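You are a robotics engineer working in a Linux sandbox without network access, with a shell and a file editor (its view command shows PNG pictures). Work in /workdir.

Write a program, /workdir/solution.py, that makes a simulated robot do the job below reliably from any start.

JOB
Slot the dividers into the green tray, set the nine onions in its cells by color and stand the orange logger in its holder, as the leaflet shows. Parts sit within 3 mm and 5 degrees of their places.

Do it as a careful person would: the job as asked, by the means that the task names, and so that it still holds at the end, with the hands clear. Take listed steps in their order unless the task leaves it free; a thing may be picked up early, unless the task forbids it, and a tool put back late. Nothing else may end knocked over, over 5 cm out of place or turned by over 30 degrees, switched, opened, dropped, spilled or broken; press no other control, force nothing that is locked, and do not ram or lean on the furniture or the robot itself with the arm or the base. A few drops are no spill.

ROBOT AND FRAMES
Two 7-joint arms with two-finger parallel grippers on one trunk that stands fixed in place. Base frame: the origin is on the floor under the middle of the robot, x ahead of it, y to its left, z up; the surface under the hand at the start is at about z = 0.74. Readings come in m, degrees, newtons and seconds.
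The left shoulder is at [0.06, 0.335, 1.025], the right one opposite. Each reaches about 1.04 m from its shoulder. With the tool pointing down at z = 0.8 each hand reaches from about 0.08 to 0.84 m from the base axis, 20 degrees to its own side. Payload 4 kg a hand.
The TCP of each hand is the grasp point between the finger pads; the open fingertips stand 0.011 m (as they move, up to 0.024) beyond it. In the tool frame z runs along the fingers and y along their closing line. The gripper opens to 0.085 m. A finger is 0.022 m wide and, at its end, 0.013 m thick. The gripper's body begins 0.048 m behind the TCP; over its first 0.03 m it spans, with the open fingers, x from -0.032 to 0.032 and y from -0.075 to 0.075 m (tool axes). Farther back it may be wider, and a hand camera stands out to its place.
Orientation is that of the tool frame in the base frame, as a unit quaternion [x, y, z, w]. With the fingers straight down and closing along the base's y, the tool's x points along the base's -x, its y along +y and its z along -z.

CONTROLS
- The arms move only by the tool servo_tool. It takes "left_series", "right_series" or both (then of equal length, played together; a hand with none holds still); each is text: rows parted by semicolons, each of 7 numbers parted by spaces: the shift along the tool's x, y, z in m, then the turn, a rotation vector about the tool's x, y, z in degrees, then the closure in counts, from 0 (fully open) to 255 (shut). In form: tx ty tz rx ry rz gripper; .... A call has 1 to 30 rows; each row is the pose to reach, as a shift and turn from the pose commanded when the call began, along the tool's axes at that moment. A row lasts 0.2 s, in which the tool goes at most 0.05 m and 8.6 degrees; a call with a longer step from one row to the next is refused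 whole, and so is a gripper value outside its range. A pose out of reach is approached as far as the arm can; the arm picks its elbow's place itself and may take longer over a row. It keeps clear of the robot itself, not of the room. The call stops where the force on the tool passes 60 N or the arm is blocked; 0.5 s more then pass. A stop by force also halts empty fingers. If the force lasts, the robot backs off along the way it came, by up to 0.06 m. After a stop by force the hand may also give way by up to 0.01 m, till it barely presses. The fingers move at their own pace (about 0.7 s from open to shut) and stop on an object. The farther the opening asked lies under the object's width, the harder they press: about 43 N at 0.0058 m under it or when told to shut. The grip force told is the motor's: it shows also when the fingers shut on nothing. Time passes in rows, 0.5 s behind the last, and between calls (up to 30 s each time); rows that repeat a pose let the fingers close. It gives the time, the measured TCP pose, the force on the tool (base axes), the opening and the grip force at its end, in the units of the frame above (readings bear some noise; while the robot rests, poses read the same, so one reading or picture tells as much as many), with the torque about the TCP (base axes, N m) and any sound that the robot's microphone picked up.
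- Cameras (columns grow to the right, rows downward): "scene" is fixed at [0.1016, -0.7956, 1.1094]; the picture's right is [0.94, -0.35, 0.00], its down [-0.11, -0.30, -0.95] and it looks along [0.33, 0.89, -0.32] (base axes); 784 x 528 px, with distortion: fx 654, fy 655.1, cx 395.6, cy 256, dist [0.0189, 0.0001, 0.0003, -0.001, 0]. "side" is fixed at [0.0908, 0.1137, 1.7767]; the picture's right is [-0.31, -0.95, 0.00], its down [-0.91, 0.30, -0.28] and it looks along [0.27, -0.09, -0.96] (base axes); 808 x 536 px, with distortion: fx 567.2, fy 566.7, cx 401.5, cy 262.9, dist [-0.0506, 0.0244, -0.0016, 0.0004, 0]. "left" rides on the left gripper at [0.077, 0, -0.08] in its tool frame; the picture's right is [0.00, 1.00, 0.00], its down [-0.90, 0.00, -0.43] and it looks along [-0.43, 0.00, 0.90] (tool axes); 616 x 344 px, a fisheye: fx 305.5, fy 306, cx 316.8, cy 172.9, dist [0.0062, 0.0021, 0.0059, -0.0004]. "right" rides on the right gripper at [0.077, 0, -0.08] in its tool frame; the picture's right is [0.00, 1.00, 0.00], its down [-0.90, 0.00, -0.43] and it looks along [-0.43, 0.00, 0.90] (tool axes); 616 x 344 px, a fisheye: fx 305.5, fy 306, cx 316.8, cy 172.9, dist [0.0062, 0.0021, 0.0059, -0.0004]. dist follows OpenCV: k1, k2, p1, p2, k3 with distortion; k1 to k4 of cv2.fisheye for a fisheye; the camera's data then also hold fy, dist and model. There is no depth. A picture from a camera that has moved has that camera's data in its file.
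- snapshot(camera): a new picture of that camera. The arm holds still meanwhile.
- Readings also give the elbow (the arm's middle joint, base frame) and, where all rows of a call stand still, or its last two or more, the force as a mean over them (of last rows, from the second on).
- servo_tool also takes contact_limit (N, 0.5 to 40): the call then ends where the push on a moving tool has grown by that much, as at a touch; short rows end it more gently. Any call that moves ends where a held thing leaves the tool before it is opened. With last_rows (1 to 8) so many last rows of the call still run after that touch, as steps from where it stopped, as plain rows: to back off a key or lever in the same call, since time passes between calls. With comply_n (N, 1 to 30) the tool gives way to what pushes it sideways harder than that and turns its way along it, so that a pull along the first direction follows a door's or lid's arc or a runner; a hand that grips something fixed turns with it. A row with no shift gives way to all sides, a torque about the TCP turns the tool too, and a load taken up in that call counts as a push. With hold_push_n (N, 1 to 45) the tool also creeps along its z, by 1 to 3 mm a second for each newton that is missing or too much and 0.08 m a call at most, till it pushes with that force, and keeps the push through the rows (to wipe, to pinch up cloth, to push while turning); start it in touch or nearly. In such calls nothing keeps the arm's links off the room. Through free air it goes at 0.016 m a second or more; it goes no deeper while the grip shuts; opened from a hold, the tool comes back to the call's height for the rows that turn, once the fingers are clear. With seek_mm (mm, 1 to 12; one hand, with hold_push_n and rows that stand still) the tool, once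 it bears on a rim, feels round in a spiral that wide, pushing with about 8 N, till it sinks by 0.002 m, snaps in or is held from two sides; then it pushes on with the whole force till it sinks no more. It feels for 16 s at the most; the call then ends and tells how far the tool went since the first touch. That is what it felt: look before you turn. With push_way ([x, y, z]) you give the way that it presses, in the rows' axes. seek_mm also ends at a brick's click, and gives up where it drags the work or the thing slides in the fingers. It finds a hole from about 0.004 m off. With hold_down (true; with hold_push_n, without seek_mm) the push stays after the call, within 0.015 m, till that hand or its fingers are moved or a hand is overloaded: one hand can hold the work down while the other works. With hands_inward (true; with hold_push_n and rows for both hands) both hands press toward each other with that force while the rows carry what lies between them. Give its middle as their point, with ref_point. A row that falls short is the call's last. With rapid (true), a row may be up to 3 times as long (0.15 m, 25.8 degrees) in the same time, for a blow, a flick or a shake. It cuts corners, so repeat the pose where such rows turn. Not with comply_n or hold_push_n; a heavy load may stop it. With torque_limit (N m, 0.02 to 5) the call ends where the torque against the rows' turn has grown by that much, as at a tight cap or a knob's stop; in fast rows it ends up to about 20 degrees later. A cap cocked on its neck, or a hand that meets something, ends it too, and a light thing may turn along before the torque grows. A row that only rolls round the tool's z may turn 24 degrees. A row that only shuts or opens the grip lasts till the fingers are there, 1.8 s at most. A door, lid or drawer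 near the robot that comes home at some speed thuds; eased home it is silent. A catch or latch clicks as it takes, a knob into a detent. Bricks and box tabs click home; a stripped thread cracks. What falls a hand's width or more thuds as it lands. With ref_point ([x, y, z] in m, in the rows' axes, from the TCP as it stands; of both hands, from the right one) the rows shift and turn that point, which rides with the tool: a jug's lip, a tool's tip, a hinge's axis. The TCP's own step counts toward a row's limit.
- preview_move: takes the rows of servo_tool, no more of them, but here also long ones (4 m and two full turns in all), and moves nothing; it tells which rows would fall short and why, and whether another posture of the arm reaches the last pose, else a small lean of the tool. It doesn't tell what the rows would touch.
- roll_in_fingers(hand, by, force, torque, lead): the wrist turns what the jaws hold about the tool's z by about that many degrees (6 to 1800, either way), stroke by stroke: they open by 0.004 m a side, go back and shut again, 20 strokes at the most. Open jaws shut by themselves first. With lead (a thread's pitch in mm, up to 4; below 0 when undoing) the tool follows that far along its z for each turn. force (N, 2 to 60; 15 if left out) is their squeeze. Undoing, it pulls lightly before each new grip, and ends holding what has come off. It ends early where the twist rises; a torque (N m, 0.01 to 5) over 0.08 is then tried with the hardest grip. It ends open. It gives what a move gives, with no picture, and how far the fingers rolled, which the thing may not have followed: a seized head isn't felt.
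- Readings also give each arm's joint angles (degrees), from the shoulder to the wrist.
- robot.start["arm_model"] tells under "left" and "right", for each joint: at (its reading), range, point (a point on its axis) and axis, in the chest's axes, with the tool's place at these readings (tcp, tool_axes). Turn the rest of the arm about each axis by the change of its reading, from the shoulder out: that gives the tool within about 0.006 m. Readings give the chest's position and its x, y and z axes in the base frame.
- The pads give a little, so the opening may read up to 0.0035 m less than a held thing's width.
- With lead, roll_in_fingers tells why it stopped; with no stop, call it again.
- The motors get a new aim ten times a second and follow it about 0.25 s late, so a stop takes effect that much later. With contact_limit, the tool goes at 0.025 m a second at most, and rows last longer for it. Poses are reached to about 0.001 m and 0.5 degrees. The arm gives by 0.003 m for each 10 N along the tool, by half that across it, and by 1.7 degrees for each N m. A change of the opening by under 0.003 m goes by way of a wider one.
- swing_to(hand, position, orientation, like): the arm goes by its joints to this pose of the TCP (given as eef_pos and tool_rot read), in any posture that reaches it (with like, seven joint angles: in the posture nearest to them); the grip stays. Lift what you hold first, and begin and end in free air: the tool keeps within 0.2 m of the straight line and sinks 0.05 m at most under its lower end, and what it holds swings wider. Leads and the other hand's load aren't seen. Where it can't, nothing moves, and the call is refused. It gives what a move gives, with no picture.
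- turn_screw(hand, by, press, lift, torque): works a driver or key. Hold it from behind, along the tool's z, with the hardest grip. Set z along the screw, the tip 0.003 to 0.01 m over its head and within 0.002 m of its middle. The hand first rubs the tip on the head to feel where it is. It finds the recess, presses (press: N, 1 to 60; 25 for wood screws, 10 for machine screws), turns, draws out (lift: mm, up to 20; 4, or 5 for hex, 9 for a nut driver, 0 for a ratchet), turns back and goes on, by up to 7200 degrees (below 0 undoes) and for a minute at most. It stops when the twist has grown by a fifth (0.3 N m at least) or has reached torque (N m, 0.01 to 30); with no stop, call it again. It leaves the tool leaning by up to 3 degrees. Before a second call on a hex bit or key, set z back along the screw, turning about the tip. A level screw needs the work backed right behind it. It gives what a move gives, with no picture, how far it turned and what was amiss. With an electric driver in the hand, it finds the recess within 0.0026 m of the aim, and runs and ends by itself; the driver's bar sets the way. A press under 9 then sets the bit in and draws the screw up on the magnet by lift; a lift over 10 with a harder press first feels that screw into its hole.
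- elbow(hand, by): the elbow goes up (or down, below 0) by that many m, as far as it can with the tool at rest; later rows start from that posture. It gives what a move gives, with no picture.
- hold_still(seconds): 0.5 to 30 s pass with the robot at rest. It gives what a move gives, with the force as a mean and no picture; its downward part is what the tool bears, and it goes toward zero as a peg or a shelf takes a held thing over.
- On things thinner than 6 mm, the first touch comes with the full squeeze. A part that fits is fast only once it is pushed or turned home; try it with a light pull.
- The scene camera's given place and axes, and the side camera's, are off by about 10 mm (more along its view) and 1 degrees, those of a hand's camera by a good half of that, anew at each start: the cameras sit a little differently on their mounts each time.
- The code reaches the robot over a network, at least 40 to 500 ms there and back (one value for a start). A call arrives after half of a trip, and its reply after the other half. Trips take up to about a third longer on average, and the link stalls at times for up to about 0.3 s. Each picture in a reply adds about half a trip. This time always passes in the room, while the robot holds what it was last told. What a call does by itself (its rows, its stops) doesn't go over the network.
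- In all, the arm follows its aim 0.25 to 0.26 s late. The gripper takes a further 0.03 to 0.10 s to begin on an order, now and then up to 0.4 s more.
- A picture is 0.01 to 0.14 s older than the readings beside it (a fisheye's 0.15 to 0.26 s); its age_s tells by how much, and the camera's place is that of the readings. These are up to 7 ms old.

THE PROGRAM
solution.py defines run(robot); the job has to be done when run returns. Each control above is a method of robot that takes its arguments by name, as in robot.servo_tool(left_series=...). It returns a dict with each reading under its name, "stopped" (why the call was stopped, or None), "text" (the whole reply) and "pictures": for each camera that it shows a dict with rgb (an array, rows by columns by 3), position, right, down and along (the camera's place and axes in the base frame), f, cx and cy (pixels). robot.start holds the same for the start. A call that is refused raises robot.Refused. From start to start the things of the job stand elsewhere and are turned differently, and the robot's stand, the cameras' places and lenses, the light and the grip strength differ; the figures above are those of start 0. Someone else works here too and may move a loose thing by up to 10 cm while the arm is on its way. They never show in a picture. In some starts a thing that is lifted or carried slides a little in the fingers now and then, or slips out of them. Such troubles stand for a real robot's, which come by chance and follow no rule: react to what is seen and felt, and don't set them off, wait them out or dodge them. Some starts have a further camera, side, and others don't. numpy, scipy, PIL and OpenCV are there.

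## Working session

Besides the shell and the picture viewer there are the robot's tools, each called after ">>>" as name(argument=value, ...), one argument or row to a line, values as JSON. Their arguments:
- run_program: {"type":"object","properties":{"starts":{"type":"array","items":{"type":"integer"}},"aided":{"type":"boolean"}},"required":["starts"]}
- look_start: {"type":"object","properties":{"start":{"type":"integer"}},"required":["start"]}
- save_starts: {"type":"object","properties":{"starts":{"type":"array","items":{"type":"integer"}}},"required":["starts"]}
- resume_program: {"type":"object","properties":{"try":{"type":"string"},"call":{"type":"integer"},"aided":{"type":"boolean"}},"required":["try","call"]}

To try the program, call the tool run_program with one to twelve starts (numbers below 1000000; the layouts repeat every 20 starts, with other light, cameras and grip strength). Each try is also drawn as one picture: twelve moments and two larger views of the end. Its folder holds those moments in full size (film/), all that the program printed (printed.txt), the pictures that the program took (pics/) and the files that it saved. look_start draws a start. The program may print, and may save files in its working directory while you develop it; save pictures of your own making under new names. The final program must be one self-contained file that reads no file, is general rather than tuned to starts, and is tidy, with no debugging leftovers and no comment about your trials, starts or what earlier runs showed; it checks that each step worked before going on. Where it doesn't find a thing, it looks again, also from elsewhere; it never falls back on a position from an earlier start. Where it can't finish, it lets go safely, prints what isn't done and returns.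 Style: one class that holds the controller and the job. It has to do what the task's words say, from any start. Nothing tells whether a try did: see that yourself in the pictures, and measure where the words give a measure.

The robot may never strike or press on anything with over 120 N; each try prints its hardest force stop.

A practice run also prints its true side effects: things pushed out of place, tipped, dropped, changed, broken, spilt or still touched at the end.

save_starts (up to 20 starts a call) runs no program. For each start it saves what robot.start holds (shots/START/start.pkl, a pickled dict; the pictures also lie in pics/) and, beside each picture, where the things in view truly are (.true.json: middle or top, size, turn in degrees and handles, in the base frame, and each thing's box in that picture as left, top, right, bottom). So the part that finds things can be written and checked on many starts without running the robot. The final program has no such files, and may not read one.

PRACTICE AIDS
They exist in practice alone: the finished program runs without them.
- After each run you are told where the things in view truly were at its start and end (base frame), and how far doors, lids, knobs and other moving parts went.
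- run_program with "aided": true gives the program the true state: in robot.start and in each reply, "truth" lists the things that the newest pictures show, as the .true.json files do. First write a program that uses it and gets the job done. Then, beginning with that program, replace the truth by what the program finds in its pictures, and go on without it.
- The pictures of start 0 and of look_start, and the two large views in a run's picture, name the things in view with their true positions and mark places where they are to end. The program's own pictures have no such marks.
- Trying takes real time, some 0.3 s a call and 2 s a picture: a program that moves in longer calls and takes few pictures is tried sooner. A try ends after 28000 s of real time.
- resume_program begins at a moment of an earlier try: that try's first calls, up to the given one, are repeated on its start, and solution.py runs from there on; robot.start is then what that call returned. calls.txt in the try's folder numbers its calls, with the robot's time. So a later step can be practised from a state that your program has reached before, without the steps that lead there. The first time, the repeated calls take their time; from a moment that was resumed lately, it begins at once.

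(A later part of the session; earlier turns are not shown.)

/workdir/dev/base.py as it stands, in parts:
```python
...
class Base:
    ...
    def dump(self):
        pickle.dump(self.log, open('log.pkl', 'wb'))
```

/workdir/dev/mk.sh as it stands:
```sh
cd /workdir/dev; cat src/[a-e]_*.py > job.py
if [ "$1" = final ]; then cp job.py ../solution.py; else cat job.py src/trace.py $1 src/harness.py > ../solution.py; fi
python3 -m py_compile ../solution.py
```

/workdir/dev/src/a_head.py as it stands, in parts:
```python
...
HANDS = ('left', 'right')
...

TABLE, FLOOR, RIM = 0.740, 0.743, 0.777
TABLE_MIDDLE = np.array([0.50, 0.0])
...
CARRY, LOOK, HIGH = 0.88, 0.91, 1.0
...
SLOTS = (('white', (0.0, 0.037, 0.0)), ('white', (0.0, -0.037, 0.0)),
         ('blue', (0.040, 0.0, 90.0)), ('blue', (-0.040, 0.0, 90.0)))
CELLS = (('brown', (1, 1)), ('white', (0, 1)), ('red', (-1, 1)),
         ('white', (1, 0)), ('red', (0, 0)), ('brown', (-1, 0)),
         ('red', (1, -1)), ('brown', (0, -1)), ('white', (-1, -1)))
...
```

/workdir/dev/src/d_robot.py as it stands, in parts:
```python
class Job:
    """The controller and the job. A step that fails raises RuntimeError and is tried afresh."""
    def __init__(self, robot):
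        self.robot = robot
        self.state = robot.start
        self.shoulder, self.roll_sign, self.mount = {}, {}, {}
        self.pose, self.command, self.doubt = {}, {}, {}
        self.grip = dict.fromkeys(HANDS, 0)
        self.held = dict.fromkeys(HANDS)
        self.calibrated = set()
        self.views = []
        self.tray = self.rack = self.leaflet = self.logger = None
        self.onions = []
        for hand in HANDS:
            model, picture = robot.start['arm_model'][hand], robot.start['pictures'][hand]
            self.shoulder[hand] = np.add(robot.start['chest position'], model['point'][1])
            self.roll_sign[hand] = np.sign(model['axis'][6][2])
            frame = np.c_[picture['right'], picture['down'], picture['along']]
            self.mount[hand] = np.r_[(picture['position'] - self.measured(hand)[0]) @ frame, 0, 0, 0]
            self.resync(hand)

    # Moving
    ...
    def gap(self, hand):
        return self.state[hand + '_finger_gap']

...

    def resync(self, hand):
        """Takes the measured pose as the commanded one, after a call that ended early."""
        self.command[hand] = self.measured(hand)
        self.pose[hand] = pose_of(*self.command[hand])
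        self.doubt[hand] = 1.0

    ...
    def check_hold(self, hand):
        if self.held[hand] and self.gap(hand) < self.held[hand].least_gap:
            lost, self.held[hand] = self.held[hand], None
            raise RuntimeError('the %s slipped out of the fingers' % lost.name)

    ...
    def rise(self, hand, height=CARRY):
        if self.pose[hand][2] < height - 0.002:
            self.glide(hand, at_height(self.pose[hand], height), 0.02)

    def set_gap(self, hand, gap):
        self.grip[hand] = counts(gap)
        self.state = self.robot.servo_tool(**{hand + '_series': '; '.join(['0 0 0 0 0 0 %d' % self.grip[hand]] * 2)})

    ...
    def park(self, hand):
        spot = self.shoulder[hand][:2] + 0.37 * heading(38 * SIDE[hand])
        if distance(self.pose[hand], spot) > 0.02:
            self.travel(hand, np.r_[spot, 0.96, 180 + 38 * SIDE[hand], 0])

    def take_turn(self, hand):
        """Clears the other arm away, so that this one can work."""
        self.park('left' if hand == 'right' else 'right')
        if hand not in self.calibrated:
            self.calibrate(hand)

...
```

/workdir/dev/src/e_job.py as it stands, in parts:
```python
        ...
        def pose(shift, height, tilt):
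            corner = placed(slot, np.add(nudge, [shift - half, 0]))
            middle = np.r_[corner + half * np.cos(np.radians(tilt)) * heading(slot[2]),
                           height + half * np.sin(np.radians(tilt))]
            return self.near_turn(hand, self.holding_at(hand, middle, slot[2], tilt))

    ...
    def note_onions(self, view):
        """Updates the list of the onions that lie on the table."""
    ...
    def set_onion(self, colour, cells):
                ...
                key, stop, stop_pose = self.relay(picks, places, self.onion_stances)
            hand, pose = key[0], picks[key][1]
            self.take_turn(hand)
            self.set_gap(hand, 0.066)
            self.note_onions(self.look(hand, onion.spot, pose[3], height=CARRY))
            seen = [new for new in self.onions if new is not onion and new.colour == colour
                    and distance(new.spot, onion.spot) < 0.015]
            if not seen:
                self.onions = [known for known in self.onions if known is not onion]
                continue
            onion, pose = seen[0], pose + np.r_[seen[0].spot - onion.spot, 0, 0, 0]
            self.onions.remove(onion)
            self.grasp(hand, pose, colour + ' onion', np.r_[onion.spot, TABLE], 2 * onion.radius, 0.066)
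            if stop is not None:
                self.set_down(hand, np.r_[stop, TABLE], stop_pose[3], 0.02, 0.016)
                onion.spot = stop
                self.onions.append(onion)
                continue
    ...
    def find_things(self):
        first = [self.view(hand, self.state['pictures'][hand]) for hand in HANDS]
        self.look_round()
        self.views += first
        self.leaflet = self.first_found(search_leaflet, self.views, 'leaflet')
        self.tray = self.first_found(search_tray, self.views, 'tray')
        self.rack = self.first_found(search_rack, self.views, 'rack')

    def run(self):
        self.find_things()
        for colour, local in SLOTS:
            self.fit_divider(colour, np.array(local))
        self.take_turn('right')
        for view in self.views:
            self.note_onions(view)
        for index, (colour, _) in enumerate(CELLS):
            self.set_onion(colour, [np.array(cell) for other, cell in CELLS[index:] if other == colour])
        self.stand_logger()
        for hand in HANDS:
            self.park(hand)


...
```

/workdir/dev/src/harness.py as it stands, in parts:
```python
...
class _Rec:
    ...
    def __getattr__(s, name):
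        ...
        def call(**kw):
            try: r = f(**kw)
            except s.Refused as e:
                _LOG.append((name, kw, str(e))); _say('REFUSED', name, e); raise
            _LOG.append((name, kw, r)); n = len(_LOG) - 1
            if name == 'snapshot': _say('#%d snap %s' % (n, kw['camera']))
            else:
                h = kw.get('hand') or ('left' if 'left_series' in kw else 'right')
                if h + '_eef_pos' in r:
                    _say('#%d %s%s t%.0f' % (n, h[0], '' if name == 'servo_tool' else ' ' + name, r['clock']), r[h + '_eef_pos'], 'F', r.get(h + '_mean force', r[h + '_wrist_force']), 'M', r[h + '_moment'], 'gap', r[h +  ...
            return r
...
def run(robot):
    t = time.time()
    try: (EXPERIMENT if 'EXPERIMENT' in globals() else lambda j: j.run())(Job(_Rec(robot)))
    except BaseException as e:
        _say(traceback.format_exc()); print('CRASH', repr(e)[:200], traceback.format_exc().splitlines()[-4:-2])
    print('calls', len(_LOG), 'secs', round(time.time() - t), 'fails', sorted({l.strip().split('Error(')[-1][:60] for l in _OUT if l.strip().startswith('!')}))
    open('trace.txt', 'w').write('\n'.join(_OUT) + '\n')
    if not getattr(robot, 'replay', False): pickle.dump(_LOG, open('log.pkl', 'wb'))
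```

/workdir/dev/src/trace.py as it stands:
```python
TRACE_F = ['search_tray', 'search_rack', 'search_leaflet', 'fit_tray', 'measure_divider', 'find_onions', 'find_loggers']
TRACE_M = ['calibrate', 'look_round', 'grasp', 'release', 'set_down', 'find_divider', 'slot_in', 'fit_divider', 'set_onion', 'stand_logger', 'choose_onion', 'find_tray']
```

```bash
cd /workdir; grep -v "^ *#.*snap" runs/006_start0/trace.txt | awk '/slot_in|grasp|release/{p=7} {if(p>0||!/#/){print; p--}}' | cut -c1-230 | head -90
```

```text
> look_round()
= search_leaflet([view, view, view, view, view, view, view, view]) -> [  0.632   0.026 -97.   ]
= search_tray([view, view, view, view, view, view, view, view]) -> [ 0.384  0.09  88.   ]
= search_rack([view, view, view, view, view, view, view, view]) -> [  0.38    0.366 -15.   ]
> fit_divider(white, [0.    0.037 0.   ])
  > calibrate(left)
    = fit_tray([view, view, view, view], [ 0.384  0.09  88.   ], [ 0.0003 -0.0358 -0.1061  0.      0.      0.    ]) -> [[ 0.3865  0.0916 88.1958], [ 0.0015 -0.0326 -0.1094 -0.009  -0.0117 -0.0028]]
  > find_divider(left, white)
    = search_rack([view]) -> [  0.38    0.374 -15.   ]
    = measure_divider(view, [  0.366    0.3218 165.    ], white, 0.782) -> [  0.3632   0.3218 164.0833]
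  < find_divider [  0.3632   0.3218 164.0833]
  > grasp(left, [  0.3632   0.3218   0.784  164.0833   0.    ], white divider, [0.3632 0.3218 0.75  ], 0.004, 0.02, [[-0.1175, 0, 0.02, 0.02], [0.1175, 0, 0.02, 0.02]])
    #30 l t63 [0.3914, 0.3156, 0.9098] F [-0.13, 0.02, 0.19] M [-0.05, -0.02, 0.01] gap 0.0203 J [ -7  15 -12 118   4  47   8] 
    #31 l t64 [0.3613, 0.3214, 0.8783] F [-0.2, -0.1, -0.4] M [0.0, 0.01, -0.02] gap 0.0203 J [ -8  15 -11 126   5  39   9] 
    #32 l t66 [0.3623, 0.3218, 0.8236] F [0.8, -0.6, 0.5] M [0.0, -0.06, 0.01] gap 0.0203 J [ -6  23  -9 130   8  28   6] 
    #33 l t69 [0.3629, 0.3221, 0.7842] F [-0.1, -0.5, 0.4] M [0.02, -0.03, 0.03] gap 0.0203 J [ -4  30  -6 132  10  19   4] 
    #34 l t70 [0.3632, 0.322, 0.7842] F [0.15, 0.01, -0.29] M [-0.03, 0.01, 0.01] gap 0.0037 J [ -4  30  -6 133  10  18   5] 
    #35 l t73 [0.3635, 0.3218, 0.8139] F [0.3, -0.2, -0.6] M [0.0, 0.03, -0.01] gap 0.0037 J [ -6  24  -9 131   8  25   6] 
  > find_tray(left, [0.    0.037], 0.0, 0.1025)
    = fit_tray([view], [ 0.3865  0.0916 88.1958]) -> [[ 0.3865  0.0914 88.2079], None]
  > slot_in(left, [ 0.3495  0.0926 88.2079], 0.1175, [0, 0])
    #39 l t80 [0.3485, 0.0935, 0.822] F [1.1, -0.1, -0.1] M [-0.02, -0.01, 0.0] gap 0.0037 J [ 22  33 -28 115  27  40  25] 
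    #40 l t86 [0.3491, 0.0913, 0.7977] F [0.6, -0.1, -0.1] M [-0.02, -0.04, 0.07] gap 0.0037 J [ 21  35 -26 118  29  33  24] 
    #41 l t89 [0.3496, 0.0918, 0.779] F [0.7, -0.7, 1.3] M [0.03, -0.01, -0.03] gap 0.0037 J [ 22  38 -24 119  30  29  23] STOP stopped in row 12 (left hand): the force on the tool changed by as much as was asked; the commanded po
  < slot_in True
  > release(left, 0.012)
    #42 l t91 [0.3497, 0.0921, 0.779] F [0.1, -0.13, -0.22] M [0.02, -0.02, -0.04] gap 0.0161 J [ 22  37 -24 119  31  30  23] 
    #43 l t93 [0.35, 0.0918, 0.8138] F [0.4, 0.9, 0.1] M [-0.01, 0.02, -0.04] gap 0.0161 J [ 19  33 -28 118  27  36  26] 
  > find_tray(left, [0.    0.037], 0.0, 0.1025)
    #44 l t95 [0.349, 0.0905, 0.8809] F [0.2, -0.6, 0.4] M [0.01, 0.03, -0.01] gap 0.0161 J [ 15  26 -34 113  20  47  32] 
    #45 l t96 [0.3478, 0.0657, 0.9111] F [0.3, 0.1, 0.5] M [0.02, -0.02, 0.01] gap 0.0161 J [ 16  25 -36 108  18  53  32] 
    = fit_tray([view], [ 0.3865  0.0914 88.2079]) -> [[ 0.3863  0.0891 88.5465], None]
> fit_divider(white, [ 0.    -0.037  0.   ])
  > find_divider(left, white)
    = search_rack([view]) -> [  0.38    0.374 -15.   ]
    = measure_divider(view, [  0.3753   0.3566 165.    ], white, 0.782) -> [  0.3731   0.3564 164.0833]
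  < find_divider [  0.3731   0.3564 164.0833]
  > grasp(left, [  0.3731   0.3564   0.784  164.0833   0.    ], white divider, [0.3731 0.3564 0.75  ], 0.004, 0.02, [[-0.1175, 0, 0.02, 0.02], [0.1175, 0, 0.02, 0.02]])
    #52 l t107 [0.4014, 0.3497, 0.9105] F [-0.02, 0.14, 0.07] M [0.0, 0.0, 0.02] gap 0.0204 J [-13  16 -12 117   4  48  14] 
    #53 l t108 [0.3745, 0.3548, 0.8792] F [-0.6, -0.5, -1.1] M [-0.03, -0.01, -0.03] gap 0.0204 J [-14  16 -12 124   5  40  15] 
    #54 l t110 [0.3735, 0.3572, 0.8238] F [1.3, -0.1, -0.3] M [0.02, 0.01, -0.03] gap 0.0204 J [-13  24  -9 128   8  28  13] 
    #55 l t113 [0.3734, 0.3571, 0.7837] F [0.2, 0.7, -0.2] M [-0.02, 0.0, -0.02] gap 0.0204 J [-10  30  -7 130  10  20  11] 
    #56 l t114 [0.3734, 0.3571, 0.7838] F [0.11, -0.05, 0.16] M [0.01, 0.02, -0.01] gap 0.004 J [-10  30  -7 130  10  20  11] 
    #57 l t116 [0.374, 0.3574, 0.8147] F [0.5, -0.2, -0.7] M [-0.01, -0.01, -0.02] gap 0.004 J [-12  26  -9 129   8  26  12] 
  > find_tray(left, [ 0.    -0.037], 0.0, 0.1025)
    = fit_tray([view], [ 0.3863  0.0891 88.5465]) -> [[ 0.3862  0.0891 88.5922], None]
  > slot_in(left, [ 0.4231  0.0882 88.5922], 0.1175, [0, 0])
    #61 l t124 [0.4244, 0.0886, 0.8211] F [0.4, -0.8, -0.6] M [0.07, 0.04, 0.03] gap 0.004 J [ 17  39 -28 104  27  46  32] 
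    #62 l t130 [0.4233, 0.0867, 0.7967] F [-0.8, -1.7, 0.3] M [-0.03, 0.02, 0.06] gap 0.004 J [ 15  41 -28 106  28  40  32] 
    #63 l t133 [0.4229, 0.087, 0.7789] F [-0.9, -0.9, 0.4] M [-0.07, 0.02, -0.01] gap 0.004 J [ 16  43 -26 107  30  38  31] STOP stopped in row 12 (left hand): the force on the tool changed by as much as was asked; the commanded p
  < slot_in True
  > release(left, 0.012)
    #64 l t134 [0.4229, 0.087, 0.7789] F [0.05, 0.13, 0.16] M [0.02, 0.02, 0.02] gap 0.0159 J [ 16  43 -26 107  30  38  31] 
    #65 l t136 [0.4218, 0.0879, 0.8133] F [-0.1, 0.3, 0.6] M [-0.04, -0.01, -0.01] gap 0.0159 J [ 14  39 -29 106  27  42  33] 
  > find_tray(left, [ 0.    -0.037], 0.0, 0.1025)
    #66 l t138 [0.4241, 0.0868, 0.8799] F [0.5, 0.6, -0.1] M [-0.01, 0.0, -0.01] gap 0.0159 J [ 11  33 -33 102  22  52  38] 
    #67 l t140 [0.4214, 0.0623, 0.9098] F [-1.0, 0.3, 0.4] M [0.04, -0.02, 0.05] gap 0.0159 J [ 14  32 -34  97  20  58  36] 
    = fit_tray([view], [ 0.3862  0.0891 88.5922]) -> [[ 0.3859  0.0871 88.2811], None]
> fit_divider(blue, [ 0.04  0.   90.  ])
  > find_divider(left, blue)
    = search_rack([view]) -> [  0.38    0.374 -15.   ]
    = measure_divider(view, [  0.3847   0.3914 165.    ], blue, 0.782) -> [  0.3832   0.3914 164.3125]
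  < find_divider [  0.3832   0.3914 164.3125]
  > grasp(left, [  0.3832   0.3914   0.784  164.3125   0.    ], blue divider, [0.3832 0.3914 0.75  ], 0.004, 0.02, [[-0.1085, 0, 0.02, 0.02], [0.1085, 0, 0.02, 0.02]])
    #74 l t150 [0.3995, 0.3865, 0.9101] F [0.25, 0.01, -0.05] M [0.05, -0.02, 0.02] gap 0.0198 J [-19  16 -12 116   4  48  20] 
    #75 l t152 [0.3828, 0.3913, 0.8804] F [0.4, 0.7, 0.2] M [-0.02, 0.01, 0.03] gap 0.0198 J [-20  18 -11 122   5  41  21] 
    #76 l t153 [0.3826, 0.3909, 0.8249] F [0.0, 0.5, 0.9] M [-0.01, -0.03, 0.01] gap 0.0198 J [-18  25  -9 126   8  30  19] 
    #77 l t156 [0.3827, 0.392, 0.7831] F [-0.1, 0.2, 1.0] M [0.01, 0.03, -0.05] gap 0.0198 J [-16  31  -7 128  10  21  17] 
    #78 l t158 [0.3827, 0.392, 0.7831] F [-0.14, 0.02, -0.12] M [0.0, -0.04, -0.03] gap 0.0041 J [-16  31  -7 128  10  21  17] 
    #79 l t160 [0.3839, 0.3908, 0.8127] F [0.4, -0.4, 0.3] M [0.01, -0.02, -0.03] gap 0.0041 J [-17  27  -8 126   8  27  18] 
  > find_tray(left, [0.04 0.  ], 90.0, 0.0935)
    = fit_tray([view], [ 0.3859  0.0871 88.2811]) -> [[ 0.3861  0.0873 88.2639], None]
  > slot_in(left, [  0.3873   0.1273 178.2639], 0.1085, [0, 0])
    #83 l t167 [0.3875, 0.1259, 0.8196] F [-0.7, 0.6, -1.6] M [-0.01, 0.01, -0.03] gap 0.0041 J [ 22  32 -13 113   9  38 -38] 
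    #84 l t173 [0.3882, 0.1271, 0.7962] F [0.7, -0.1, -1.1] M [0.01, 0.0, -0.01] gap 0.0041 J [ 24  34 -10 117  12  31 -41] 
    #85 l t176 [0.3889, 0.1274, 0.7781] F [0.3, 0.0, 0.9] M [0.0, 0.17, -0.02] gap 0.0041 J [ 25  36  -9 117  12  28 -42] STOP stopped in row 13 (left hand): the force on the tool changed by as much as was asked; the commanded pos
  < slot_in True
  > release(left, 0.012)
    #86 l t177 [0.3889, 0.1275, 0.7781] F [0.19, -0.49, -0.19] M [0.02, -0.01, -0.03] gap 0.0158 J [ 25  36  -9 117  12  28 -42] 
    #87 l t179 [0.3894, 0.1268, 0.8135] F [-0.1, 0.1, -0.2] M [0.02, -0.01, 0.0] gap 0.0158 J [ 24  32 -11 116  11  34 -40] 
  > find_tray(left, [0.04 0.  ], 90.0, 0.0935)
    #88 l t181 [0.3881, 0.1272, 0.8797] F [0.1, 0.4, -0.3] M [-0.02, 0.01, 0.0] gap 0.0158 J [ 21  24 -13 112   7  45 -37] 
    #89 l t183 [0.4027, 0.1273, 0.91] F [0.8, 0.0, 0.0] M [0.01, 0.02, -0.04] gap 0.0158 J [ 20  22 -14 107   6  51 -35] 
    = fit_tray([view], [ 0.3861  0.0873 88.2639]) -> [[ 0.3881  0.0876 87.966 ], None]
> fit_divider(blue, [-0.04  0.   90.  ])
  > find_divider(left, blue)
    = search_rack([view]) -> [  0.38    0.374 -15.   ]
    = measure_divider(view, [  0.394    0.4262 165.    ], blue, 0.782) -> [  0.3932   0.4264 164.0833]
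  < find_divider [  0.3932   0.4264 164.0833]
  > grasp(left, [  0.3932   0.4264   0.784  164.0833   0.    ], blue divider, [0.3932 0.4264 0.75  ], 0.004, 0.02, [[-0.1085, 0, 0.02, 0.02], [0.1085, 0, 0.02, 0.02]])
```

View /workdir/runs/006_start0/film.png

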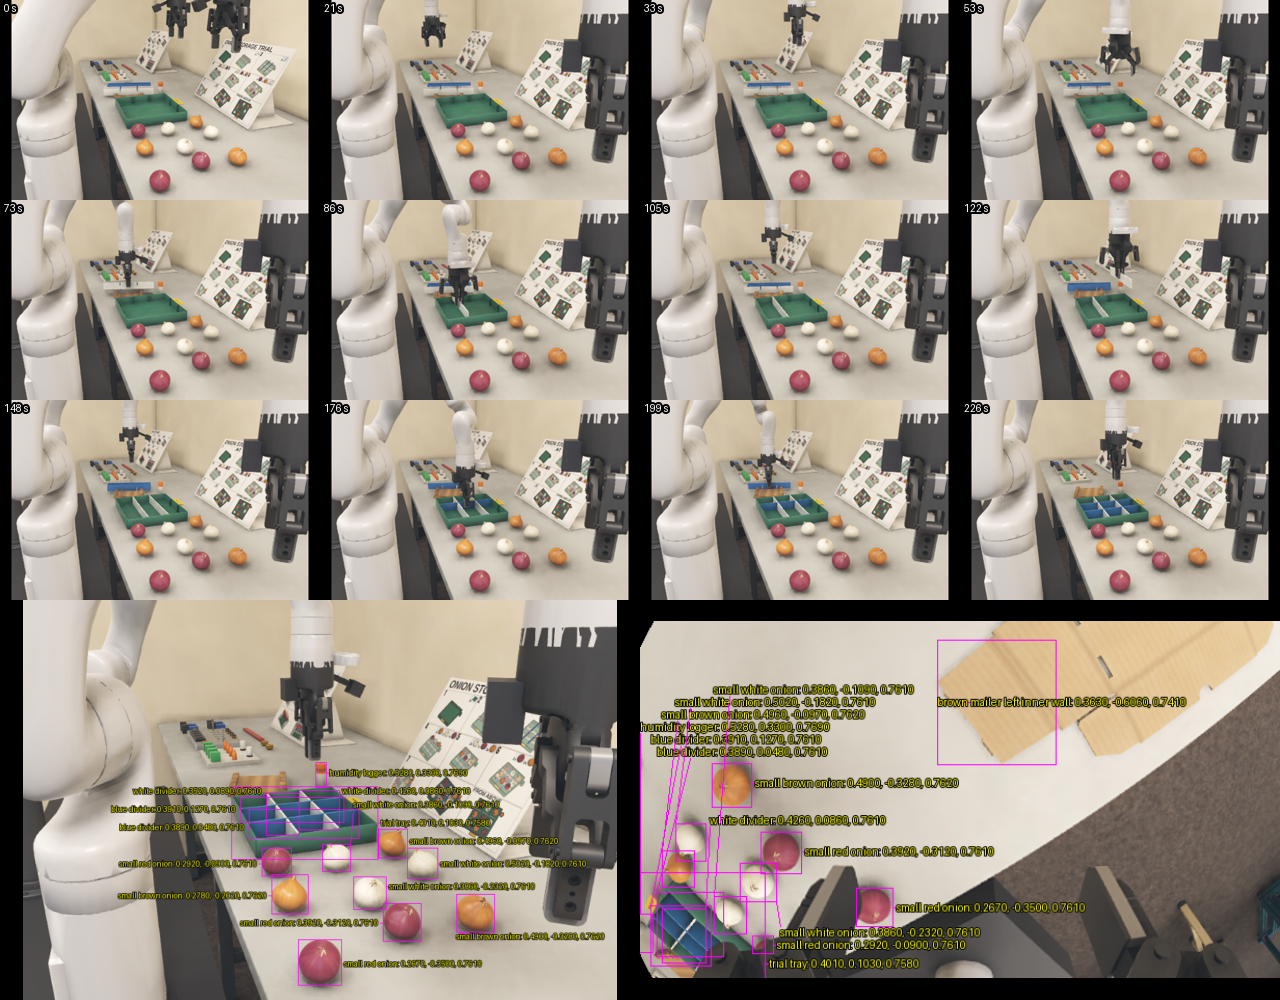

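```bash
cd /workdir/dev; sed -i 's/TABLE, FLOOR, RIM = 0.740, 0.743, 0.777/TABLE, FLOOR, RIM = 0.740, 0.745, 0.777/' src/a_head.py; sh mk.sh
```

```text
(no output)
```

>>> run_program(
  starts=[1,2,3,4],
  aided=true,
)

```text
start 1: the program ran to its end; ended at 264 s after 127 calls; force stops 0; side effects: none; picture: runs/007_start1/film.png
truly, at the start (base frame, m): trial tray middle [0.382, 0.074, 0.758], turned -90.0 degrees; white divider middle [0.399, 0.358, 0.766], turned 18.0 degrees; blue divider middle [0.377, 0.427, 0.766], turned 18.0 degrees; white divider middle [0.41, 0.324, 0.766], turned 18.0 degrees; blue divider middle [0.388, 0.393, 0.766], turned 18.0 degrees; humidity logger middle [0.611, 0.401, 0.769], turned 59.0 degrees; small white onion middle [0.38, -0.195, 0.761], turned -104.0 degrees; small brown onion middle [0.471, -0.275, 0.762], turned -88.0 degrees; small red onion middle [0.282, -0.113, 0.761], turned 124.0 degrees; small brown onion middle [0.474, -0.149, 0.762], turned 23.0 degrees; small red onion middle [0.272, -0.325, 0.761], turned 52.0 degrees; small white onion middle [0.587, -0.209, 0.761], turned 112.0 degrees; small red onion middle [0.378, -0.322, 0.761], turned -12.0 degrees; small white onion middle [0.367, -0.113, 0.761], turned 136.0 degrees; small brown onion middle [0.288, -0.202, 0.762], turned 63.0 degrees; leaflet middle [0.693, 0.08, 0.873], turned -87.0 degrees
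truly, at the end (base frame, m): trial tray middle [0.385, 0.071, 0.758], turned -90.0 degrees; white divider middle [0.359, 0.086, 0.761], turned -90.0 degrees; blue divider middle [0.396, 0.126, 0.761], turned 0.0 degrees; white divider middle [0.433, 0.086, 0.761], turned -90.0 degrees; blue divider middle [0.396, 0.047, 0.761], turned 0.0 degrees; humidity logger middle [0.611, 0.401, 0.769], turned 59.0 degrees; small white onion middle [0.38, -0.195, 0.761], turned -104.0 degrees; small brown onion middle [0.471, -0.275, 0.762], turned -88.0 degrees; small red onion middle [0.282, -0.113, 0.761], turned 124.0 degrees; small brown onion middle [0.474, -0.149, 0.762], turned 23.0 degrees; small red onion middle [0.272, -0.325, 0.761], turned 52.0 degrees; small white onion middle [0.587, -0.209, 0.761], turned 112.0 degrees; small red onion middle [0.378, -0.322, 0.761], turned -12.0 degrees; small white onion middle [0.367, -0.113, 0.761], turned 136.0 degrees; small brown onion middle [0.288, -0.202, 0.762], turned 63.0 degrees; air nozzle middle [0.369, 0.621, 0.763], turned 180.0 degrees
truly, parts that move: brown mailer left inner wall turns from 90 (shut) to 0 (open) degrees: 0 at the start, 0 to 0 on the way, 0 at the end
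CRASH ValueError('The truth value of an array with more than one element is ambiguous. Use a.any() or a.all()') ['  File "solution.py", line 989, in set_onion', '    self.onions.remove(onion)']
calls 128 secs 333 fails ["'The truth value of an array with more than one element is a"]

start 2: the program ran to its end; ended at 285 s after 126 calls; force stops 0; side effects: none; picture: runs/007_start2/film.png
truly, at the start (base frame, m): trial tray middle [0.49, 0.008, 0.758], turned 2.0 degrees; white divider middle [0.442, 0.329, 0.766], turned 36.0 degrees; blue divider middle [0.401, 0.388, 0.766], turned 36.0 degrees; white divider middle [0.463, 0.3, 0.766], turned 36.0 degrees; blue divider middle [0.422, 0.358, 0.766], turned 36.0 degrees; humidity logger middle [0.622, 0.28, 0.769], turned 180.0 degrees; small white onion middle [0.472, -0.252, 0.761], turned -107.0 degrees; small brown onion middle [0.539, -0.344, 0.762], turned -113.0 degrees; small red onion middle [0.292, -0.172, 0.761], turned 58.0 degrees; small brown onion middle [0.486, -0.169, 0.762], turned 16.0 degrees; small red onion middle [0.416, -0.427, 0.761], turned 159.0 degrees; small white onion middle [0.702, -0.23, 0.761], turned 124.0 degrees; small red onion middle [0.405, -0.332, 0.761], turned 64.0 degrees; small white onion middle [0.397, -0.205, 0.761], turned 3.0 degrees; small brown onion middle [0.328, -0.291, 0.762], turned -166.0 degrees; wooden comb stand middle [0.432, 0.344, 0.75], turned -54.0 degrees
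truly, at the end (base frame, m): trial tray middle [0.494, 0.004, 0.758], turned 2.0 degrees; white divider middle [0.477, 0.051, 0.761], turned 2.0 degrees; blue divider middle [0.438, 0.012, 0.761], turned -88.0 degrees; white divider middle [0.479, -0.023, 0.761], turned 2.0 degrees; blue divider middle [0.518, 0.015, 0.761], turned -88.0 degrees; humidity logger middle [0.622, 0.28, 0.769], turned 180.0 degrees; small white onion middle [0.472, -0.252, 0.761], turned -107.0 degrees; small brown onion middle [0.539, -0.344, 0.762], turned -113.0 degrees; small red onion middle [0.292, -0.172, 0.761], turned 58.0 degrees; small brown onion middle [0.486, -0.169, 0.762], turned 16.0 degrees; small red onion middle [0.416, -0.427, 0.761], turned 159.0 degrees; small white onion middle [0.702, -0.23, 0.761], turned 124.0 degrees; small red onion middle [0.405, -0.332, 0.761], turned 64.0 degrees; small white onion middle [0.397, -0.205, 0.761], turned 3.0 degrees; small brown onion middle [0.328, -0.291, 0.762], turned -166.0 degrees; driver module middle [0.364, 0.571, 0.764], turned -90.0 degrees
truly, parts that move: brown mailer left inner wall turns from 90 (shut) to 0 (open) degrees: 0 at the start, 0 to 0 on the way, 0 at the end
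CRASH ValueError('The truth value of an array with more than one element is ambiguous. Use a.any() or a.all()') ['  File "solution.py", line 989, in set_onion', '    self.onions.remove(onion)']
calls 127 secs 345 fails ["'The truth value of an array with more than one element is a"]

start 3: the program ran to its end; ended at 210 s after 102 calls; force stops 0; side effects: none; picture: runs/007_start3/film.png
truly, at the start (base frame, m): trial tray middle [0.354, 0.13, 0.758], turned -94.0 degrees; white divider middle [0.354, 0.398, 0.766], turned -29.0 degrees; blue divider middle [0.389, 0.461, 0.766], turned -29.0 degrees; white divider middle [0.337, 0.366, 0.766], turned -29.0 degrees; blue divider middle [0.371, 0.43, 0.766], turned -29.0 degrees; humidity logger middle [0.525, 0.221, 0.769], turned -90.0 degrees; small white onion middle [0.392, -0.182, 0.761], turned -94.0 degrees; small brown onion middle [0.565, -0.21, 0.762], turned -76.0 degrees; small red onion middle [0.302, -0.093, 0.761], turned 116.0 degrees; small brown onion middle [0.533, 0.013, 0.762], turned 8.0 degrees; small red onion middle [0.276, -0.205, 0.761], turned 133.0 degrees; small white onion middle [0.525, -0.091, 0.761], turned 124.0 degrees; small red onion middle [0.516, -0.293, 0.761], turned -119.0 degrees; small white onion middle [0.437, -0.087, 0.761], turned 139.0 degrees; small brown onion middle [0.373, -0.253, 0.762], turned 69.0 degrees; leaflet middle [0.718, 0.141, 0.873], turned -83.0 degrees
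truly, at the end (base frame, m): trial tray middle [0.356, 0.126, 0.758], turned -94.0 degrees; white divider middle [0.331, 0.144, 0.761], turned -94.0 degrees; blue divider middle [0.388, 0.462, 0.766], turned -29.0 degrees; white divider middle [0.405, 0.139, 0.761], turned -94.0 degrees; blue divider middle [0.365, 0.101, 0.761], turned -4.0 degrees; humidity logger middle [0.525, 0.221, 0.769], turned -90.0 degrees; small white onion middle [0.392, -0.182, 0.761], turned -94.0 degrees; small brown onion middle [0.565, -0.21, 0.762], turned -76.0 degrees; small red onion middle [0.302, -0.093, 0.761], turned 116.0 degrees; small brown onion middle [0.533, 0.013, 0.762], turned 8.0 degrees; small red onion middle [0.276, -0.205, 0.761], turned 133.0 degrees; small white onion middle [0.525, -0.091, 0.761], turned 124.0 degrees; small red onion middle [0.516, -0.293, 0.761], turned -119.0 degrees; small white onion middle [0.437, -0.087, 0.761], turned 139.0 degrees; small brown onion middle [0.373, -0.253, 0.762], turned 69.0 degrees; wooden comb stand middle [0.363, 0.414, 0.75], turned -119.0 degrees
truly, parts that move: brown mailer left inner wall turns from 90 (shut) to 0 (open) degrees: 0 at the start, 0 to 0 on the way, 0 at the end
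CRASH RuntimeError('the blue divider slipped out of the fingers') ['    ~~~~~~~~~~~~~~~^^^^^^', '  File "solution.py", line 590, in check_hold']
calls 103 secs 255 fails ["'the blue divider slipped out of the fingers')"]

start 4: the program ran to its end; ended at 296 s after 128 calls; force stops 0; side effects: none; picture: runs/007_start4/film.png
truly, at the start (base frame, m): trial tray middle [0.37, 0.119, 0.758], turned 174.0 degrees; white divider middle [0.379, 0.361, 0.766], turned 24.0 degrees; blue divider middle [0.349, 0.427, 0.766], turned 24.0 degrees; white divider middle [0.394, 0.328, 0.766], turned 24.0 degrees; blue divider middle [0.364, 0.394, 0.766], turned 24.0 degrees; humidity logger middle [0.583, 0.346, 0.769], turned 30.0 degrees; small white onion middle [0.4, -0.188, 0.761], turned 104.0 degrees; small brown onion middle [0.454, -0.269, 0.762], turned -102.0 degrees; small red onion middle [0.293, -0.074, 0.761], turned 121.0 degrees; small brown onion middle [0.478, -0.108, 0.762], turned 31.0 degrees; small red onion middle [0.26, -0.246, 0.761], turned 85.0 degrees; small white onion middle [0.548, -0.206, 0.761], turned -70.0 degrees; small red onion middle [0.326, -0.232, 0.761], turned 179.0 degrees; small white onion middle [0.385, -0.092, 0.761], turned 143.0 degrees; small brown onion middle [0.253, -0.157, 0.762], turned 54.0 degrees; leaflet middle [0.729, 0.044, 0.873], turned -92.0 degrees
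truly, at the end (base frame, m): trial tray middle [0.375, 0.115, 0.758], turned 174.0 degrees; white divider middle [0.385, 0.066, 0.761], turned -6.0 degrees; blue divider middle [0.429, 0.099, 0.761], turned -96.0 degrees; white divider middle [0.393, 0.139, 0.761], turned -6.0 degrees; blue divider middle [0.349, 0.106, 0.761], turned -96.0 degrees; humidity logger middle [0.583, 0.346, 0.769], turned 30.0 degrees; small white onion middle [0.4, -0.188, 0.761], turned 104.0 degrees; small brown onion middle [0.454, -0.269, 0.762], turned -102.0 degrees; small red onion middle [0.293, -0.074, 0.761], turned 121.0 degrees; small brown onion middle [0.478, -0.108, 0.762], turned 31.0 degrees; small red onion middle [0.26, -0.246, 0.761], turned 85.0 degrees; small white onion middle [0.548, -0.206, 0.761], turned -70.0 degrees; small red onion middle [0.326, -0.232, 0.761], turned 179.0 degrees; small white onion middle [0.385, -0.092, 0.761], turned 143.0 degrees; small brown onion middle [0.253, -0.157, 0.762], turned 54.0 degrees; brown mailer left inner wall middle [0.363, -0.556, 0.741], turned to 0.0 degrees (shut 90.0, open 0.0)
truly, parts that move: brown mailer left inner wall turns from 90 (shut) to 0 (open) degrees: 0 at the start, 0 to 0 on the way, 0 at the end
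CRASH ValueError('The truth value of an array with more than one element is ambiguous. Use a.any() or a.all()') ['  File "solution.py", line 989, in set_onion', '    self.onions.remove(onion)']
calls 129 secs 365 fails ["'The truth value of an array with more than one element is a"]
```

```bash
ls /workdir/runs/ | tail -4; ls /workdir/runs/007_start1
```

```text
007_start1
007_start2
007_start3
007_start4
calls.txt
film
film.png
pics
printed.txt
solution.py
trace.txt
```

```bash
cd /workdir; wc -l dev/job.py dev/src/*; cat runs/007_start1/printed.txt | cut -c1-200; ls runs/006_start0; du -sh runs/007_start1; ls runs/007_start1/pics | head -4; head -c 600 runs/007_start1/calls.txt; grep -B9 -m1 '!' runs/007_start3/trace.txt | cut -c1-420; cat runs/007_start1/pics/$(ls runs/007_start1/pics | grep json | tail -1) | cut -c1-600
```

```text
  1069 dev/job.py
   102 dev/src/a_head.py
   375 dev/src/b_vision.py
    42 dev/src/c_geom.py
   255 dev/src/d_robot.py
   295 dev/src/e_job.py
    58 dev/src/harness.py
     2 dev/src/trace.py
  2198 total
CRASH ValueError('The truth value of an array with more than one element is ambiguous. Use a.any() or a.all()') ['  File "solution.py", line 989, in set_onion', '    self.onions.remove(onion)']
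calls 128 secs 333 fails ["'The truth value of an array with more than one element is a"]
calls.txt
film
film.png
pics
printed.txt
solution.py
trace.txt
14M	runs/007_start1
000_left.json
000_left.png
000_right.json
000_right.png
1 4.0 s servo_tool
2 7.6 s servo_tool
3 8.9 s servo_tool
4 12.5 s servo_tool
5 12.6 s snapshot
6 15.1 s servo_tool
7 15.2 s snapshot
8 18.6 s servo_tool
9 18.7 s snapshot
10 21.8 s servo_tool
11 23.6 s servo_tool
12 28.2 s servo_tool
13 28.2 s snapshot
14 30.7 s servo_tool
15 30.8 s snapshot
16 34.3 s servo_tool
17 34.4 s snapshot
18 42.5 s servo_tool
19 42.5 s snapshot
20 46.2 s servo_tool
21 46.3 s snapshot
22 48.2 s servo_tool
23 48.3 s snapshot
24 52.0 s servo_tool
25 52.0 s snapshot
26 54.1 s servo_tool
27 56.9 s servo_tool
28 59.7 s servo_tool
29 59.8 s snapshot
30 62.8 s servo_tool
31 6  < find_divider [  0.3886   0.4612 151.3748]
  > grasp(left, [  0.3886   0.4612   0.784  151.3748   0.    ], blue divider, [0.3886 0.4612 0.75  ], 0.004, 0.02, [[-0.1085, 0, 0.02, 0.02], [0.1085, 0, 0.02, 0.02]])
    #96 l t198 [0.4041, 0.4514, 0.9093] F [-0.17, 0.05, -0.19] M [0.01, 0.04, 0.0] gap 0.0202 J [-23  18  -4 113   2  49  48] 
    #97 l t199 [0.3888, 0.4617, 0.8779] F [0.2, 0.4, -0.2] M [0.0, 0.01, 0.01] gap 0.0202 J [-25  20  -4 118   2  42  49] 
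    #98 l t201 [0.3887, 0.4614, 0.8222] F [0.3, -0.7, -0.4] M [-0.02, -0.02, 0.01] gap 0.0202 J [-24  27  -3 122   3  32  48] 
    #99 l t204 [0.3887, 0.462, 0.7834] F [-0.4, 0.1, -0.2] M [0.02, 0.01, 0.02] gap 0.0202 J [-24  33  -2 123   3  24  48] 
    #100 l t205 [0.3888, 0.462, 0.7835] F [-0.27, 0.04, 0.13] M [0.02, -0.01, -0.01] gap 0.0038 J [-24  33  -2 123   3  24  47] 
    #101 l t207 [0.3894, 0.4616, 0.8142] F [-0.1, -0.3, -0.2] M [0.0, -0.02, 0.0] gap 0.0038 J [-24  28  -3 122   3  30  47] 
    #102 l t210 [0.3897, 0.4618, 0.8799] F [-0.4, 0.4, 0.0] M [0.03, 0.01, -0.03] gap 0.0002 J [-25  20  -4 117   2  43  48] STOP stopped in row 7 (left hand): the held thing left the tool; the commanded pose is now the measured one
  ! grasp RuntimeError('the blue divider slipped out of the fingers')
{"position": [0.5296, -0.2651, 0.9593], "right": [0.1729, -0.9849, -0.0039], "down": [-0.8876, -0.1575, 0.4329], "along": [-0.427, -0.0714, -0.9014], "f": 305.5, "cx": 316.8, "cy": 172.9, "fy": 306.0, "dist": [0.0062, 0.0021, 0.0059, -0.0004], "model": "fisheye", "age_s": 0.178}
```

```bash
cd /workdir/dev; python3 - <<'E'
s=open('src/e_job.py').read()
s=s.replace("            self.onions.remove(onion)\n","            self.onions = [known for known in self.onions if known is not onion]\n")
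a=s.index("    def run(self):")
s=s[:a]+'''    def attempt(self, step, *arguments):
        for _ in range(4):
            try:
                return step(*arguments)
            except RuntimeError:
                for hand in HANDS:
                    if self.held[hand]:
                        raise
                    if self.pose[hand][2] < CARRY - 0.01:
                        self.set_gap(hand, self.gap(hand) + 0.012)
                        self.rise(hand)
        raise RuntimeError('gave up')

    def run(self):
        self.find_things()
        for colour, local in SLOTS:
            self.attempt(self.fit_divider, colour, np.array(local))
        self.take_turn('right')
        for view in self.views:
            self.note_onions(view)
        for index, (colour, _) in enumerate(CELLS):
            self.attempt(self.set_onion, colour, [np.array(cell) for other, cell in CELLS[index:] if other == colour])
        self.attempt(self.stand_logger)
        for hand in HANDS:
            self.park(hand)


def run(robot):
    Job(robot).run()
'''
open('src/e_job.py','w').write(s)
s=open('src/harness.py').read()
s=s.replace("""    if not getattr(robot, 'replay', False): pickle.dump(_LOG, open('log.pkl', 'wb'))""","""    if not getattr(robot, 'replay', False):
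        def strip(r):
            if isinstance(r, str): return r
            r = dict(r)
            if 'pictures' in r: r['pictures'] = {c: {k: v for k, v in p.items() if k != 'rgb'} | {'sum': int(p['rgb'].sum())} for c, p in r['pictures'].items()}
            return r
        pickle.dump([(n, k, strip(r)) for n, k, r in _LOG], open('log.pkl', 'wb'))""")
s=s.replace("'STOP ' + r['stopped'] if","'STOP ' + r['stopped'][11:75] if").replace("[:60] for l","[:48] for l")
open('src/harness.py','w').write(s)
s=open('src/d_robot.py').read()
s=s.replace("""                self.resync(hand)
                self.check_hold(hand)""","""                self.resync(hand, 0.1 if self.state['stopped'] else 1.0)
                self.check_hold(hand)""").replace("def resync(self, hand):","def resync(self, hand, doubt=1.0):").replace("self.doubt[hand] = 1.0","self.doubt[hand] = doubt")
open('src/d_robot.py','w').write(s)
E
sh mk.sh; ls ../runs/007_start1/pics | sed -n '1,14p' | tr '\n' ' '
```

```text
000_left.json 000_left.png 000_right.json 000_right.png 000_scene.json 000_scene.png 000_side.json 000_side.png 006_right.json 006_right.png 009_right.json 009_right.png 012_right.json 012_right.png 
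```

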